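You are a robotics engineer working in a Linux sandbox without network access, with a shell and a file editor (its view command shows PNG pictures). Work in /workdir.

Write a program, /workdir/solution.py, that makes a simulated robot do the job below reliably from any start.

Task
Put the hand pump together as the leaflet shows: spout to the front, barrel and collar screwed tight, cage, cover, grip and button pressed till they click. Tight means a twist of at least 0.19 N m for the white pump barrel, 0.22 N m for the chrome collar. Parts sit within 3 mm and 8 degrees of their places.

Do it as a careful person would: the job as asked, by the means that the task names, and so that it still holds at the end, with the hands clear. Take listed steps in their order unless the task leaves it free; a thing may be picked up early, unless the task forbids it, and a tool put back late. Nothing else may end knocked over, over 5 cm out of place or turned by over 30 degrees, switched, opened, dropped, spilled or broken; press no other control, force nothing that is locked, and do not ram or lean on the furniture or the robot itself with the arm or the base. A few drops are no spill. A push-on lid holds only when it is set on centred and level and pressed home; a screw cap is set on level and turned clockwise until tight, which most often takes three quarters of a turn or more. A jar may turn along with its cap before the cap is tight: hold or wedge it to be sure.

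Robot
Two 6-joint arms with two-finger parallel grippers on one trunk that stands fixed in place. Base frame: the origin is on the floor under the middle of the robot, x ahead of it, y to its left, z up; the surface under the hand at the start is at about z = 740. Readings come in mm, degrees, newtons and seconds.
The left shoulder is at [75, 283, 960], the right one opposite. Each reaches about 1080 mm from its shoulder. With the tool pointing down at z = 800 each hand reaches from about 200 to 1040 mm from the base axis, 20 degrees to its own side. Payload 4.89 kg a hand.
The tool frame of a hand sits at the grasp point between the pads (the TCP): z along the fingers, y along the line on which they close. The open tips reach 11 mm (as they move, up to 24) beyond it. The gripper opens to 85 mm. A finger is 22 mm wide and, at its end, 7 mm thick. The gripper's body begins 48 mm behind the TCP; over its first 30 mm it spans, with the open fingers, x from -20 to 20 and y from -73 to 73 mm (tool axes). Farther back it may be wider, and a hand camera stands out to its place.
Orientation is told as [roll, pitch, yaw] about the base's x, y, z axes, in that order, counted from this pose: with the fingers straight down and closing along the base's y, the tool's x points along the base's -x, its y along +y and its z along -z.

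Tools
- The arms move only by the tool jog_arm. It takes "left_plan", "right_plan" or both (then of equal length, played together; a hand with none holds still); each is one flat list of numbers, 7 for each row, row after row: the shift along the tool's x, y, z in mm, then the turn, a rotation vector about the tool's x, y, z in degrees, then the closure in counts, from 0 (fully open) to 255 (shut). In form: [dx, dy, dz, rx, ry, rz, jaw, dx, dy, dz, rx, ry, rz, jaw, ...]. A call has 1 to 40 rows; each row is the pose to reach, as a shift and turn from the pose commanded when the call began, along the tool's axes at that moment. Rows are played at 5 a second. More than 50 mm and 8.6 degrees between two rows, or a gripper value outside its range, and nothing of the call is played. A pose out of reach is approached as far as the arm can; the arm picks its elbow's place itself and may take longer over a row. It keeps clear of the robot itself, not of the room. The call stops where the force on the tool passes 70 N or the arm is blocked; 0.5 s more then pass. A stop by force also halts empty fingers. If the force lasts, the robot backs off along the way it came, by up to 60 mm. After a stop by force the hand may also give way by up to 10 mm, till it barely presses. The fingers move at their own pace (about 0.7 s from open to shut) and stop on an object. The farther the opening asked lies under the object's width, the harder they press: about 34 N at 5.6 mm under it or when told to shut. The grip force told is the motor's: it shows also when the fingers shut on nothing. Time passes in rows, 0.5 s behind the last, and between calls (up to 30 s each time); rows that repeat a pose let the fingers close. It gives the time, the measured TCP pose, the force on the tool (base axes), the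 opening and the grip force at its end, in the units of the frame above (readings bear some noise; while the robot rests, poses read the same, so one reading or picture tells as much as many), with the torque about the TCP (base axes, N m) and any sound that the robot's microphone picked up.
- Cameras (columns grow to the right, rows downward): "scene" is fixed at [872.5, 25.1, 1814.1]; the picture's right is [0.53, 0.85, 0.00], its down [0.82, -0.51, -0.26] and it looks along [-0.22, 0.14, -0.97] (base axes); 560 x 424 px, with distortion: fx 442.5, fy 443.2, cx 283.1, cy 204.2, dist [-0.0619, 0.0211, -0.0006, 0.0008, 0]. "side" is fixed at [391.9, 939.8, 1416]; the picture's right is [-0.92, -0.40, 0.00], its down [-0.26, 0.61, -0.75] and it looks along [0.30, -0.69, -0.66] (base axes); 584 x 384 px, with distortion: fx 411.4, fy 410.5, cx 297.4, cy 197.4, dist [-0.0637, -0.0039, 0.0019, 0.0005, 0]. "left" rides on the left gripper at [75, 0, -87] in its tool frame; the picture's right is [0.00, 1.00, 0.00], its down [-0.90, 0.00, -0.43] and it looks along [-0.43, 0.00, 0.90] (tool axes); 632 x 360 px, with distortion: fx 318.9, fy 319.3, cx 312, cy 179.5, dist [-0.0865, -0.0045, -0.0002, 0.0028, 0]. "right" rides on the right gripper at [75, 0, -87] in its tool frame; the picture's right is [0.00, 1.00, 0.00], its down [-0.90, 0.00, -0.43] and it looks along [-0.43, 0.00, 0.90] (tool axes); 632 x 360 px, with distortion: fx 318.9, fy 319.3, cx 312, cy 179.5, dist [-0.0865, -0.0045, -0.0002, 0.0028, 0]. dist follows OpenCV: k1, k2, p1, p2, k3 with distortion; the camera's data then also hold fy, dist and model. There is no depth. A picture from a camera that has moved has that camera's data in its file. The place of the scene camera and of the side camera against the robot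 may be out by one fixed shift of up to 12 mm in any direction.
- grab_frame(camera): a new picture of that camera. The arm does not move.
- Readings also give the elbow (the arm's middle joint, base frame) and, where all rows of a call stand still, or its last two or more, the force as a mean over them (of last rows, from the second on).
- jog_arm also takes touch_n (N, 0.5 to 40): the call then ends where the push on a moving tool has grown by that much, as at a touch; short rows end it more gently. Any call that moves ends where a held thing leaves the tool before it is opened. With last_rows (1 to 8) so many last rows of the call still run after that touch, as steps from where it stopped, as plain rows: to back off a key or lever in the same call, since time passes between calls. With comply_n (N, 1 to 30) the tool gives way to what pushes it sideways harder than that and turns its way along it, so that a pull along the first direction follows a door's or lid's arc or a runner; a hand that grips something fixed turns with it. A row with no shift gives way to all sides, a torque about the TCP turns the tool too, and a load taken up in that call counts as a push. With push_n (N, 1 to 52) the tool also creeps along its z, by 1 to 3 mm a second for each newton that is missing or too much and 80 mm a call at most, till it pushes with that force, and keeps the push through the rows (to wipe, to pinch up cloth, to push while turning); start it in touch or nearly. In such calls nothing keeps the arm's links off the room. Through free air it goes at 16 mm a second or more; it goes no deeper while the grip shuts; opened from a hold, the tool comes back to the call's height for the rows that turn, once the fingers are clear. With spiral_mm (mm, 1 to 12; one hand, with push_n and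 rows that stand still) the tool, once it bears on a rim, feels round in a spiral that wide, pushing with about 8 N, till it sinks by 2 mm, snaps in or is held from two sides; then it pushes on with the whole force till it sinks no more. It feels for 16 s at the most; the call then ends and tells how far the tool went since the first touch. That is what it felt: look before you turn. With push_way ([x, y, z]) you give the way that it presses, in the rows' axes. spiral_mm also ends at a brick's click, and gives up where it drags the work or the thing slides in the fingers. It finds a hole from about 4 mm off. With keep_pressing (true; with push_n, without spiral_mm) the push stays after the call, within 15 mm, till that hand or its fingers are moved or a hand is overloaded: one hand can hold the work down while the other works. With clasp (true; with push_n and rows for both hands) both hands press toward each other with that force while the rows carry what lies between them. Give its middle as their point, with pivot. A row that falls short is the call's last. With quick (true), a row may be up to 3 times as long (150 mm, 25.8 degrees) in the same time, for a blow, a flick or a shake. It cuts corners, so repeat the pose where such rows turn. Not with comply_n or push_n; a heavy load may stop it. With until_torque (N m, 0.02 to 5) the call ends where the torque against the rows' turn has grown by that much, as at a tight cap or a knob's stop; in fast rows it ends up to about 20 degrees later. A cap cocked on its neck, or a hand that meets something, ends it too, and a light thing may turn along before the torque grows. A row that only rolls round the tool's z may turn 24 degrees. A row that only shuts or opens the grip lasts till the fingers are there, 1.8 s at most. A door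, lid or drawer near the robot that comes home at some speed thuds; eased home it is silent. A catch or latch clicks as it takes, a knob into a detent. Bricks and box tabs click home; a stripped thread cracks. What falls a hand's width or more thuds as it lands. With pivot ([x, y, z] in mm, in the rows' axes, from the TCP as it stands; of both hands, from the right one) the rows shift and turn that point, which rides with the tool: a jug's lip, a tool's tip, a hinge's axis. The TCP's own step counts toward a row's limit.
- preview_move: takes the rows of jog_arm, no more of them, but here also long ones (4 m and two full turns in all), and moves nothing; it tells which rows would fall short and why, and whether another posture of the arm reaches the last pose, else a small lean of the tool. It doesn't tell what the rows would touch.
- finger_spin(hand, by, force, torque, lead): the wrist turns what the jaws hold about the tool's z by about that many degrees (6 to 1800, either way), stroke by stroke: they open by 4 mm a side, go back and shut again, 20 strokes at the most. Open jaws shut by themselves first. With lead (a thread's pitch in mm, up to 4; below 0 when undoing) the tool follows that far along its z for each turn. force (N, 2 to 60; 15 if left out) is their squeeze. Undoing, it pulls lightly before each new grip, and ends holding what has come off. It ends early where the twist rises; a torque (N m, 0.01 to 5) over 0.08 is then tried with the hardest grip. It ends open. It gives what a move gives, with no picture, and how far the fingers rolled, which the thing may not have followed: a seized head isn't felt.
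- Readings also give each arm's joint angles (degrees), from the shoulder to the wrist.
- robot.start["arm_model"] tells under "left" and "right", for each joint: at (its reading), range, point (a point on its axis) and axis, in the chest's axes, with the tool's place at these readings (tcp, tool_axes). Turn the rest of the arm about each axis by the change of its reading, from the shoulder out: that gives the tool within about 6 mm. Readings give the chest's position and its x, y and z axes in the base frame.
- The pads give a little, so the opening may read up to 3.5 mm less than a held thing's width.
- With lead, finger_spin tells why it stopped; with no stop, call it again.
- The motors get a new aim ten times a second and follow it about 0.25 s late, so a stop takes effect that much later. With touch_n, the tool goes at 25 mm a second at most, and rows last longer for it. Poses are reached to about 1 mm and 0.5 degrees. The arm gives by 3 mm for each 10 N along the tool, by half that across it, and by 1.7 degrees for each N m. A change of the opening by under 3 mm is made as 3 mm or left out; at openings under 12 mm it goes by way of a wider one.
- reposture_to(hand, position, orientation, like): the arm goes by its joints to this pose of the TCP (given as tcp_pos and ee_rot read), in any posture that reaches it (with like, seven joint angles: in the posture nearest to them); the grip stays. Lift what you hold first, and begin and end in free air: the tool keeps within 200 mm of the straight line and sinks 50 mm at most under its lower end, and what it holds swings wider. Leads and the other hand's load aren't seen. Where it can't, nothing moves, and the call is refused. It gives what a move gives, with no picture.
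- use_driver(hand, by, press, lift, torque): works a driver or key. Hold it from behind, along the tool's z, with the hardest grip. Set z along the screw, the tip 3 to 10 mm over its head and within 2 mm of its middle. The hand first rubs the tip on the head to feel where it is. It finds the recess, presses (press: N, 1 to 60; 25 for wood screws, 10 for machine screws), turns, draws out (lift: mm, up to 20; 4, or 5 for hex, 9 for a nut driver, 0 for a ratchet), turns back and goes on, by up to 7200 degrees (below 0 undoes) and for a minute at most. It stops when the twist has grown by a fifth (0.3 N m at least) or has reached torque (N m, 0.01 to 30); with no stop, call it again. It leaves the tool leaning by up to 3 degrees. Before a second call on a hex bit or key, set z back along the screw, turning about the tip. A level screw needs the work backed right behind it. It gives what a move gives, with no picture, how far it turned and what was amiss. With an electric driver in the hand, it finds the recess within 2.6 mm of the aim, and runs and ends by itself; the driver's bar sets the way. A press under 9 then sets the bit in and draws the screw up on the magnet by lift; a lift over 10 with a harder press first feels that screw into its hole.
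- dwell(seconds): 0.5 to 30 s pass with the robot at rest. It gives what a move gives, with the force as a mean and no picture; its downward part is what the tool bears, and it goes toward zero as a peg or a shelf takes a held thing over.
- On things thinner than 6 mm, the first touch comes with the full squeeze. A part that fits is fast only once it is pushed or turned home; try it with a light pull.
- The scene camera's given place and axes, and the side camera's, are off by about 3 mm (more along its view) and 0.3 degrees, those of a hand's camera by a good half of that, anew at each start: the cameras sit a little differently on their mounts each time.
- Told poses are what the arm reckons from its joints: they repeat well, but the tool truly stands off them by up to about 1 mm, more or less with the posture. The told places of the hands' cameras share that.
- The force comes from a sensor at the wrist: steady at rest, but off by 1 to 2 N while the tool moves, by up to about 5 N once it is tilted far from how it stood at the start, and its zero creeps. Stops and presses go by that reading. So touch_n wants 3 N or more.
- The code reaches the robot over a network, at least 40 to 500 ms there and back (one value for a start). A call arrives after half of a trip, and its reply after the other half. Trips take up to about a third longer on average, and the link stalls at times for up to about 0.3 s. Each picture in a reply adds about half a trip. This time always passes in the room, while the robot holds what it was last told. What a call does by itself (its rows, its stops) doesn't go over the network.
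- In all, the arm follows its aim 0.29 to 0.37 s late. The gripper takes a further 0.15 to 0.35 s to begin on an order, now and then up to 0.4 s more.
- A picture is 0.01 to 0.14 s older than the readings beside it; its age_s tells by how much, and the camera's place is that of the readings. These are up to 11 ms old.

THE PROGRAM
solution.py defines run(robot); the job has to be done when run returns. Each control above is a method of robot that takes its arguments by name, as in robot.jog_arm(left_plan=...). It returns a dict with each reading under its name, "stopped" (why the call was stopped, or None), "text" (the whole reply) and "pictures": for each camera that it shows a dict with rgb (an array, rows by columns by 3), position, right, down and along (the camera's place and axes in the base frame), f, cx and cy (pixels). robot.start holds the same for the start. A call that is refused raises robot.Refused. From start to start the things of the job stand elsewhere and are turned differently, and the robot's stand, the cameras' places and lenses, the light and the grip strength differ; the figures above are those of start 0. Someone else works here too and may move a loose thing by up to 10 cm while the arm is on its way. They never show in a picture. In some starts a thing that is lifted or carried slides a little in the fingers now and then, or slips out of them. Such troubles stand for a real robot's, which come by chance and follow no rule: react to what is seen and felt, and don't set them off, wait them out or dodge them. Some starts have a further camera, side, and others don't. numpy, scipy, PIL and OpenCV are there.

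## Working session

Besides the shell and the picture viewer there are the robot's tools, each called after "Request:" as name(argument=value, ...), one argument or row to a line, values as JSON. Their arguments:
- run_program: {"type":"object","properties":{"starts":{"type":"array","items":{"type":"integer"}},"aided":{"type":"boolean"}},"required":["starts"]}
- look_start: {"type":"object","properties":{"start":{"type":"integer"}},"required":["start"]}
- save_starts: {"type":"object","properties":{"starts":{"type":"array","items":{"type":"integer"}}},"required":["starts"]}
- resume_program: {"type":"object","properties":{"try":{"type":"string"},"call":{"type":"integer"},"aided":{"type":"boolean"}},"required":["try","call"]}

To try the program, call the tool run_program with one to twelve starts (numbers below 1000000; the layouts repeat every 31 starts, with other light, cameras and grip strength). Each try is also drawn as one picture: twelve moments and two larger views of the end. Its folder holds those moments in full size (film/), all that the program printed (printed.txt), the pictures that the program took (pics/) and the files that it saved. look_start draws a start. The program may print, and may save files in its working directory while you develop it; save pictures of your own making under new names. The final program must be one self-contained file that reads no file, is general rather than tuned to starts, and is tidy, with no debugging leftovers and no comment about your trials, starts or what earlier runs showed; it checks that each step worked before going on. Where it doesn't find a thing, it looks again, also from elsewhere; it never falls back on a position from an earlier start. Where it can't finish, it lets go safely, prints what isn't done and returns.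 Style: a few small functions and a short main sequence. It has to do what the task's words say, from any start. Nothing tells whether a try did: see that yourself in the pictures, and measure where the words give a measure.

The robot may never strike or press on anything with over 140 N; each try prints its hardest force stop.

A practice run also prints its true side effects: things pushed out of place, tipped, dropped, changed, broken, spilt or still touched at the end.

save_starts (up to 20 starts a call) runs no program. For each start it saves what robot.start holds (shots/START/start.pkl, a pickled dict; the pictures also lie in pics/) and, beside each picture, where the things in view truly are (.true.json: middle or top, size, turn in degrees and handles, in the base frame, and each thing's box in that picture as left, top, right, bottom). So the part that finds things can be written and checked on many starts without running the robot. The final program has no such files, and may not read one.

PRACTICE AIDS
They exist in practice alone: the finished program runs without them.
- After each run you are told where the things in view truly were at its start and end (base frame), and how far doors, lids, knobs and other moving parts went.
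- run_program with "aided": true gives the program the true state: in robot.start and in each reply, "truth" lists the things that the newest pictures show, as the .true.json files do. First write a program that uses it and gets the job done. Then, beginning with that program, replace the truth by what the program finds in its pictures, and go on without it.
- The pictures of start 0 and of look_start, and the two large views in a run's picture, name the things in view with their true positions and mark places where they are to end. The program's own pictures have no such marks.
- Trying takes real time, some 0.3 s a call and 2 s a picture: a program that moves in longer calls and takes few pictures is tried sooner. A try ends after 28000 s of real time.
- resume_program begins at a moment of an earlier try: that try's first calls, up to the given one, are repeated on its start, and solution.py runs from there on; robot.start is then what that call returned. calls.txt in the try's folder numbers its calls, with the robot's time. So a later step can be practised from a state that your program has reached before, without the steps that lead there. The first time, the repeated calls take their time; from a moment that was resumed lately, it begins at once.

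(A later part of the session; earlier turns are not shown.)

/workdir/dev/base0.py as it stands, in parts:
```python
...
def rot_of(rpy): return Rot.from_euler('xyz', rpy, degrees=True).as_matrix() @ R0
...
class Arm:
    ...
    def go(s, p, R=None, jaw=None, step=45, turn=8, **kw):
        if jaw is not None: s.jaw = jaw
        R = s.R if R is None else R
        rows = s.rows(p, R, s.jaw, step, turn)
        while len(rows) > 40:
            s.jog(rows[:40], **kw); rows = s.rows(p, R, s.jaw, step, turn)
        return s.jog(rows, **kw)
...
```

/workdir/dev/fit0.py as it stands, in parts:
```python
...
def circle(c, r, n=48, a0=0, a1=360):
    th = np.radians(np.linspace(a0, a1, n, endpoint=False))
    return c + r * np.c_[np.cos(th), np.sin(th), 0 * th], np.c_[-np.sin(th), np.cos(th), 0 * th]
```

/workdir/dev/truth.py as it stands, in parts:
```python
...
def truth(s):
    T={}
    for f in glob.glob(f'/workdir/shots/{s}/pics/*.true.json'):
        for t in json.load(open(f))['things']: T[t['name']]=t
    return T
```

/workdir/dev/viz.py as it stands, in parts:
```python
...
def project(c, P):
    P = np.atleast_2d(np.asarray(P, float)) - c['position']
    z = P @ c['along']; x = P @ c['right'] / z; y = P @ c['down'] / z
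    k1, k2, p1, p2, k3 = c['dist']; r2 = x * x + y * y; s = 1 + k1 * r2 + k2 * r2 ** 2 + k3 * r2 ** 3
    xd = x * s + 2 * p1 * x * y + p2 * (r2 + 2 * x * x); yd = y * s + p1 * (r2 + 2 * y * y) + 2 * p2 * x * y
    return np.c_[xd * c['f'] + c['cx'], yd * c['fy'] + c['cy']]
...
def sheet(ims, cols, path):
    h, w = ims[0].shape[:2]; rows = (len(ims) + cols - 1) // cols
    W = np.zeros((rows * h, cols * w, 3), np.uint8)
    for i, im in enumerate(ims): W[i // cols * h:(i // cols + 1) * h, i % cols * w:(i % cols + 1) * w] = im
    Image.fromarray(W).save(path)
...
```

View /tmp/s.png

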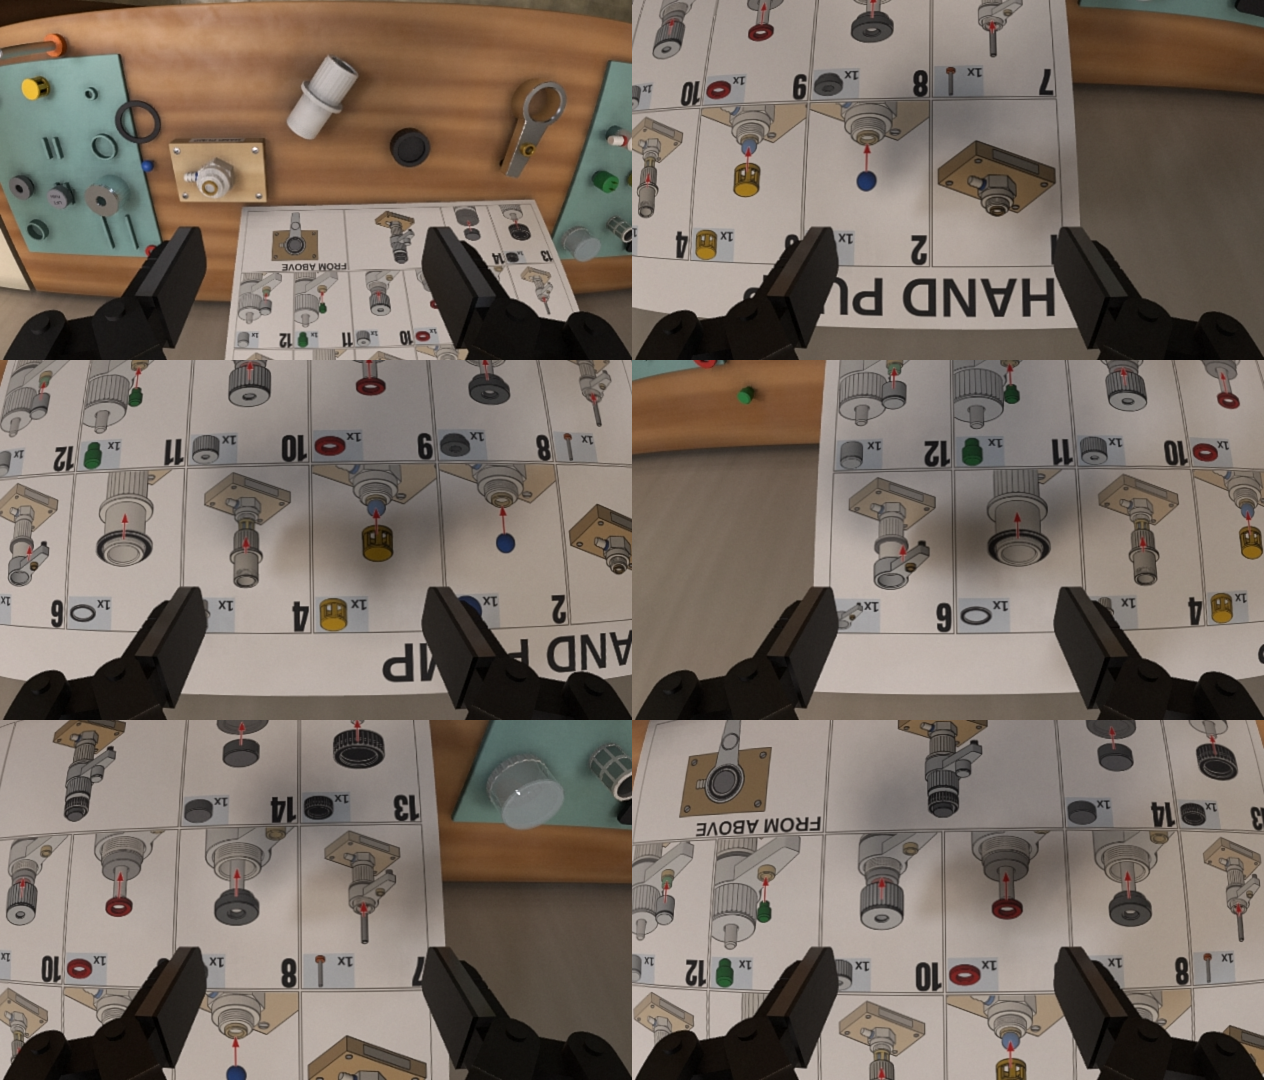

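```bash
cd /workdir/dev; cat > /tmp/a.py <<'E'
import sys; sys.path.insert(0,'/workdir/dev')
from viz import *; from truth import *
col={'ball':(0,0,255),'gasket':(0,0,0),'spout':(120,120,200),'outlet':(0,160,0),'plunger':(255,120,0),'bush':(100,100,100),'seal':(255,0,0),'cage':(220,200,0),'barrel':(255,255,255),'cover':(0,200,255),'collar':(255,0,255),'ribbed':(60,0,60),'button':(160,160,160)}
ims=[]
for s in range(31):
    T=truth(s); im=np.full((175,300,3),(200,170,140),np.uint8); k=.27
    P=lambda x,y:(int((760-y)*k),int((1130-x)*k))
    for n,t in T.items():
        x,y,z=t['centre']
        if 'leaflet' in n or 'board' in n:
            a=np.radians(t['yaw']); u=np.array([np.cos(a),np.sin(a)]); v=np.array([-u[1],u[0]])
            pts=[P(*(np.array([x,y])+i*u*t['size'][0]/2+j*v*t['size'][1]/2)) for i,j in((1,1),(1,-1),(-1,-1),(-1,1))]
            cv2.fillPoly(im,[np.array(pts)],(235,235,235) if 'leaflet' in n else (90,160,150))
            if 'leaflet' in n: print(s,t['centre'],t['size'],t['yaw'], [ (m,u['centre']) for m,u in T.items() if 'board' in m])
    for n,t in T.items():
        x,y,z=t['centre']
        if 'leaflet' in n or 'board' in n: continue
        c=[v for kk,v in col.items() if kk in n]
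        if not c: print('   other',n,t['centre'],t['size']); continue
        c=col['cage'] if 'cage' in n else col['button'] if 'button' in n else col['bush'] if 'bush' in n else c[0]
        cv2.circle(im,P(x,y),max(2,int(t['size'][0]/2*k)),c,-1)
    cv2.putText(im,str(s),(3,15),0,.5,(0,0,0),1); im[:,-1]=0; im[-1]=0
    ims.append(im)
sheet(ims,5,'/tmp/s.png')
E
python3 /tmp/a.py
```

```text
0 [893.0, 464.0, 873.0] [420.0, 193.0, 265.0] -89.0 [('small draining board', [744.0, -5.0, 750.0])]
4 [947.0, 467.0, 873.0] [420.0, 193.0, 265.0] -90.0 [('small draining board', [769.0, 29.0, 750.0])]
7 [878.0, 330.0, 873.0] [420.0, 193.0, 265.0] -86.0 [('small draining board', [714.0, -159.0, 750.0])]
8 [889.0, 489.0, 873.0] [420.0, 193.0, 265.0] -91.0 [('small draining board', [744.0, -5.0, 750.0])]
11 [929.0, 370.0, 873.0] [420.0, 193.0, 265.0] -89.0 [('small draining board', [784.0, -113.0, 750.0])]
12 [938.0, 370.0, 873.0] [420.0, 193.0, 265.0] -90.0 [('small draining board', [769.0, -95.0, 750.0])]
17 [888.0, 420.0, 873.0] [420.0, 193.0, 265.0] -90.0 [('small draining board', [824.0, -24.0, 750.0])]
18 [942.0, 288.0, 873.0] [420.0, 193.0, 265.0] -88.0 [('small draining board', [794.0, -155.0, 750.0])]
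   other white hose elbow [739.0, 599.0, 769.0] [43.0, 22.0, 40.0]
20 [887.0, 521.0, 873.0] [420.0, 193.0, 265.0] -88.0 [('small draining board', [744.0, 45.0, 750.0])]
21 [892.0, 479.0, 873.0] [420.0, 193.0, 265.0] -90.0 [('small draining board', [744.0, -5.0, 750.0])]
   other white hose elbow [689.0, 749.0, 769.0] [43.0, 22.0, 40.0]
23 [889.0, 527.0, 873.0] [420.0, 193.0, 265.0] -92.0 [('small draining board', [718.0, 38.0, 750.0])]
24 [938.0, 428.0, 873.0] [420.0, 193.0, 265.0] -87.0 [('small draining board', [766.0, -65.0, 750.0])]
25 [890.0, 325.0, 873.0] [420.0, 193.0, 265.0] -89.0 [('small draining board', [739.0, -152.0, 750.0])]
27 [938.0, 370.0, 873.0] [420.0, 193.0, 265.0] -90.0 []
28 [938.0, 523.0, 873.0] [420.0, 193.0, 265.0] -87.0 [('small draining board', [794.0, 45.0, 750.0])]
```

View /tmp/s.png

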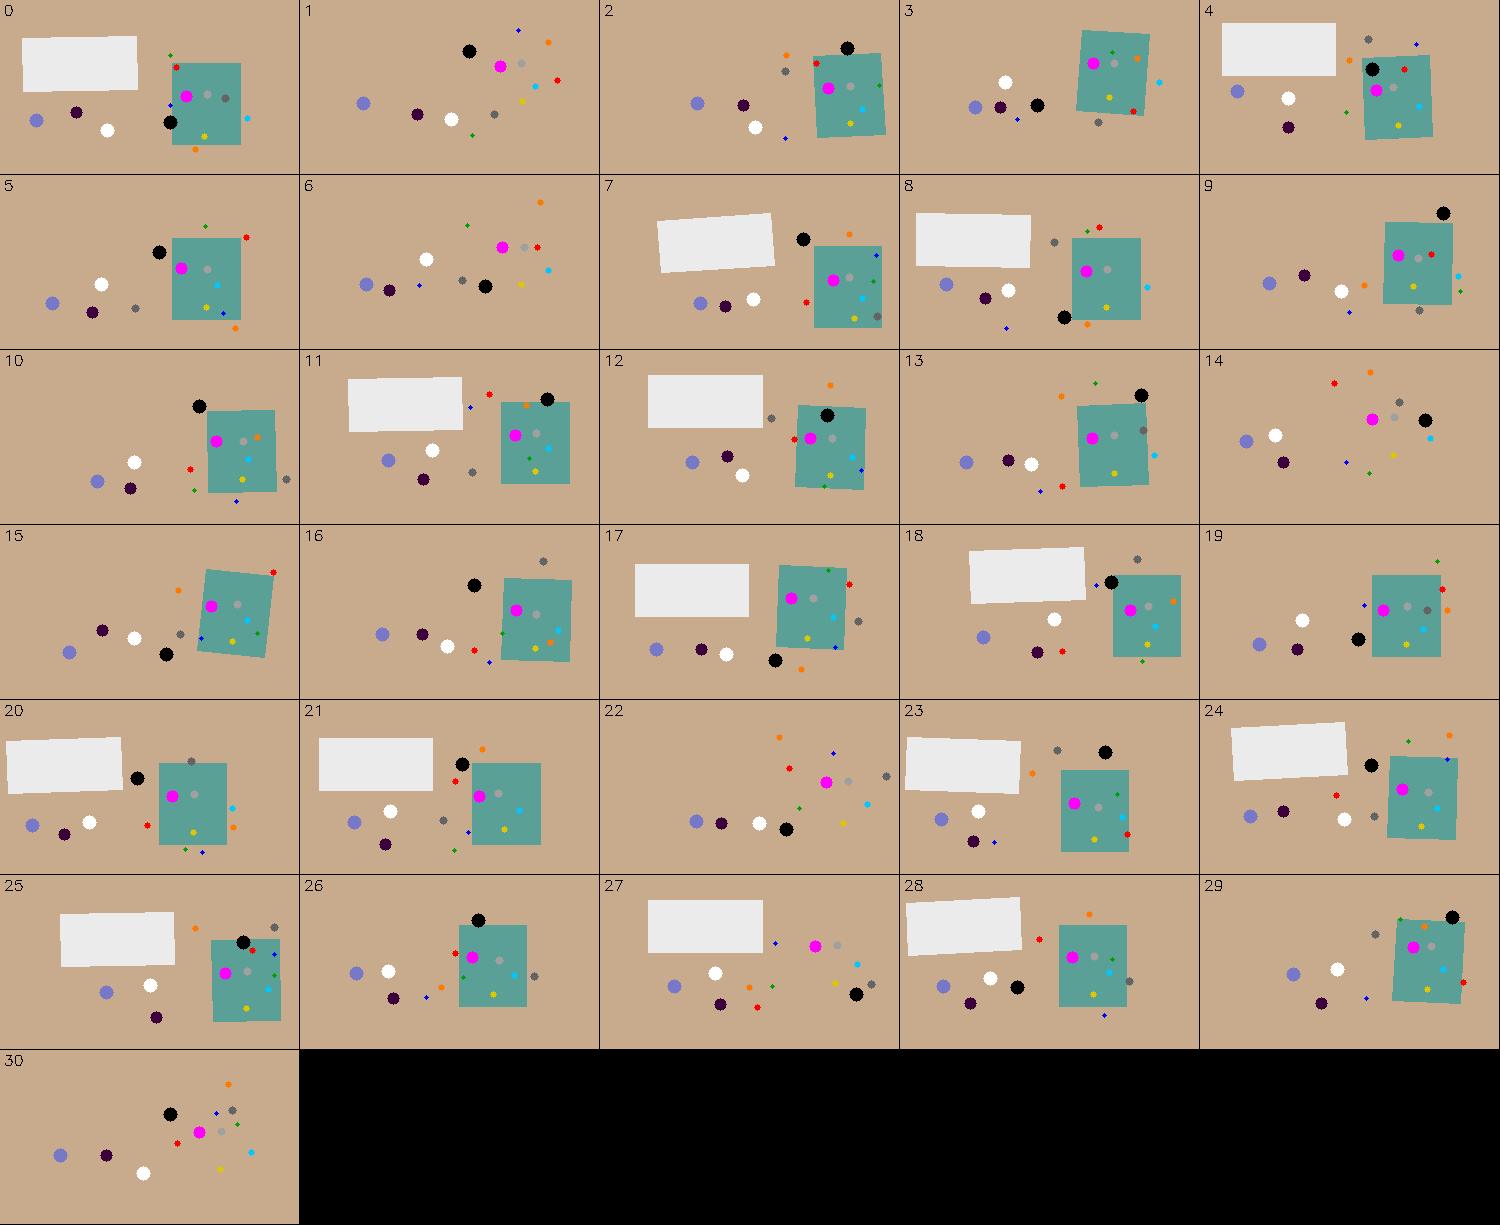

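```bash
cd /workdir/dev; cat > /tmp/a.py <<'E'
import sys; sys.path.insert(0,'/workdir/dev')
from viz import *; from truth import *
ims=[]
for s in (1,2,3,5,6,9,10,13,14,15,16,19,22,26,29,30):
    c=pickle.load(open(f'/workdir/shots/{s}/start.pkl','rb'))['pictures']['scene']
    X,Y=np.meshgrid(np.arange(1250,450,-3.),np.arange(900,-400,-3.),indexing='ij')
    uv=project(c,np.c_[X.ravel(),Y.ravel(),np.full(X.size,745)]).reshape(*X.shape,2).astype(np.float32)
    im=cv2.remap(c['rgb'],uv[...,0],uv[...,1],cv2.INTER_LINEAR); cv2.putText(im,str(s),(3,15),0,.5,(255,255,0),1); ims.append(im)
sheet(ims,4,'/tmp/s.png')
E
python3 /tmp/a.py
```

```text
(no output)
```

View /tmp/s.png

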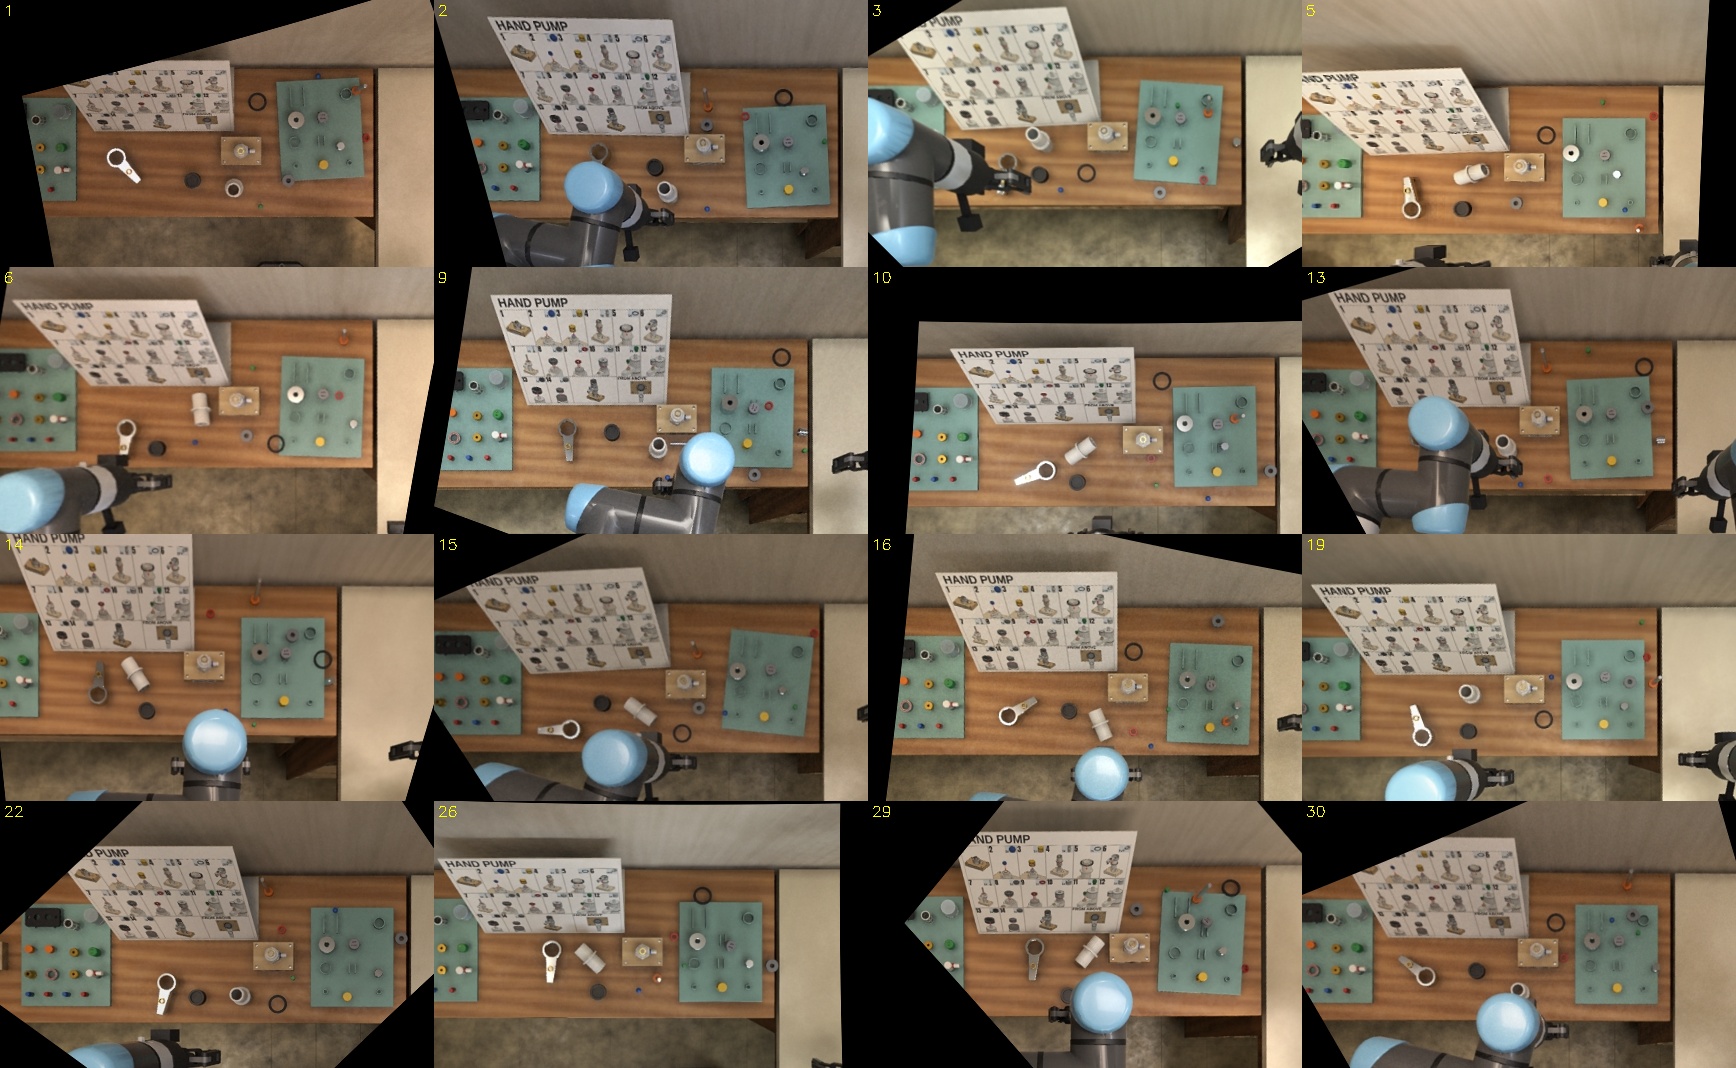

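```bash
mkdir -p /workdir/src && cd /workdir && python3 - <<'E'
import pickle,numpy as np
for s in range(0,31,3):
    st=pickle.load(open(f'shots/{s}/start.pkl','rb'))
    m=st['arm_model']; print(s,st['chest position'],np.round(st['chest axes'],3).tolist(),m['left']['point'][0],m['right']['point'][0],st['left_tcp_pos'],st['left_ee_rot'],st['right_tcp_pos'],st['right_ee_rot'], st['pictures']['left']['dist'][:2])
E
cat > /workdir/dev/survey_test.py <<'E'
def run(robot):
    out = []
    L, Rr = Arm(robot, 'left'), Arm(robot, 'right')
    def shot(A, cam, pitch, yaw=0):
        R = rot_of([0, pitch, yaw])
        r = A.go(np.array(cam) - R @ [75, 0, -87.], R)
        if 'reach' in r['text']: print(cam, [l for l in r['text'].split('\n') if 'reach' in l])
        g = robot.grab_frame(camera=A.side); c = g['pictures'][A.side]
        c.update(side=A.side, p=A.p, R=A.R, w=r[A.side + '_grip_width'], truth=g.get('truth')); out.append(c)
    for cam, pitch in (((690, -100, 1080), 25.5), ((690, -260, 1080), 25.5), ((760, -260, 1060), 0), ((760, -100, 1060), 0)): shot(Rr, cam, pitch)
    Rr.go([550, -400, 1050], rot_of([0, 0, 0]))
    for cam, pitch in (((690, 560, 1080), 25.5), ((690, 400, 1080), 25.5), ((690, 240, 1080), 25.5), ((690, 80, 1080), 25.5), ((725, 80, 1127), 0), ((725, 240, 1127), 0)): shot(L, cam, pitch)
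    pickle.dump(dict(views=out, start=robot.start), open('survey.pkl', 'wb'))
E
cat dev/base0.py dev/survey_test.py > solution.py
```

```text
0 [-0.2, 0.1, 960.1] [[1.0, 0.0, 0.0], [0.0, 1.0, 0.0], [0.0, 0.0, 1.0]] [60.0, 420.0, 0.0] [60.0, -420.0, 0.0] [651.4, 350.9, 1045.1] [0.1, 0.0, -0.1] [615.8, -229.6, 1097.4] [0.0, 0.0, 0.0] [-0.0865 -0.0045]
3 [-0.1, 0.1, 960.0] [[1.0, 0.0, 0.0], [-0.0, 1.0, 0.0], [0.0, 0.0, 1.0]] [60.0, 420.0, 0.0] [60.0, -420.0, 0.0] [603.3, 296.8, 1110.3] [0.0, 0.0, 0.1] [675.9, -286.7, 1047.7] [0.0, 0.0, 0.0] [-0.0865 -0.0045]
6 [-0.1, -0.0, 959.9] [[1.0, 0.0, 0.0], [0.0, 1.0, 0.0], [0.0, 0.0, 1.0]] [60.0, 420.0, 0.0] [60.0, -420.0, 0.0] [641.3, 279.6, 1095.5] [0.0, 0.0, 0.1] [515.1, -220.9, 1064.8] [0.0, 0.0, 0.0] [-0.0865 -0.0045]
9 [-0.1, -0.0, 960.1] [[1.0, 0.0, 0.0], [0.0, 1.0, 0.0], [0.0, 0.0, 1.0]] [60.0, 420.0, 0.0] [60.0, -420.0, 0.0] [529.8, 183.0, 1053.2] [0.0, 0.0, 0.0] [588.1, -209.4, 1013.1] [0.0, 0.0, 0.0] [-0.0865 -0.0045]
12 [-0.1, -0.3, 960.1] [[1.0, 0.0, 0.0], [-0.0, 1.0, 0.0], [0.0, 0.0, 1.0]] [60.0, 420.0, 0.0] [60.0, -420.0, 0.0] [608.3, 255.3, 1102.1] [0.0, 0.0, 0.1] [607.0, -351.5, 1012.6] [0.1, -0.1, 0.2] [-0.0865 -0.0045]
15 [0.2, 0.0, 960.0] [[1.0, 0.0, 0.0], [-0.0, 1.0, 0.0], [0.0, 0.0, 1.0]] [60.0, 420.0, 0.0] [60.0, -420.0, 0.0] [548.0, 116.6, 1076.4] [-0.2, -0.1, 0.1] [657.2, -368.6, 1008.1] [-0.2, 0.0, 0.1] [-0.0865 -0.0045]
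18 [-0.1, 0.1, 960.0] [[1.0, 0.0, 0.0], [0.0, 1.0, 0.0], [0.0, 0.0, 1.0]] [60.0, 420.0, 0.0] [60.0, -420.0, 0.0] [685.6, 282.8, 1054.0] [0.0, 0.0, 0.0] [521.7, -205.0, 1082.5] [0.0, 0.0, 0.0] [-0.0865 -0.0045]
21 [-0.0, -0.0, 960.1] [[1.0, 0.0, 0.0], [0.0, 1.0, 0.0], [0.0, 0.0, 1.0]] [60.0, 420.0, 0.0] [60.0, -420.0, 0.0] [616.1, 467.9, 1069.6] [0.0, 0.0, -0.1] [541.8, -144.6, 1055.8] [0.0, 0.0, 0.0] [-0.0865 -0.0045]
24 [-0.0, -0.0, 960.1] [[1.0, 0.0, 0.0], [0.0, 1.0, 0.0], [0.0, 0.0, 1.0]] [60.0, 420.0, 0.0] [60.0, -420.0, 0.0] [638.4, 271.3, 1008.0] [0.0, 0.0, -0.1] [529.9, -183.6, 1035.5] [0.0, 0.0, 0.0] [-0.0865 -0.0045]
27 [-0.0, 0.1, 959.8] [[1.0, 0.0, 0.0], [0.0, 1.0, 0.0], [0.0, 0.0, 1.0]] [60.0, 420.0, 0.0] [60.0, -420.0, 0.0] [633.0, 230.6, 1060.7] [0.0, 0.0, 0.0] [546.9, -246.5, 1105.7] [0.0, 0.0, 0.0] [-0.0865 -0.0045]
30 [0.1, -0.0, 960.0] [[1.0, 0.0, 0.0], [-0.0, 1.0, 0.0], [0.0, 0.0, 1.0]] [60.0, 420.0, 0.0] [60.0, -420.0, 0.0] [538.6, 155.0, 1105.0] [0.0, 0.0, 0.1] [630.5, -338.3, 1100.3] [0.0, 0.0, 0.1] [-0.0865 -0.0045]
```

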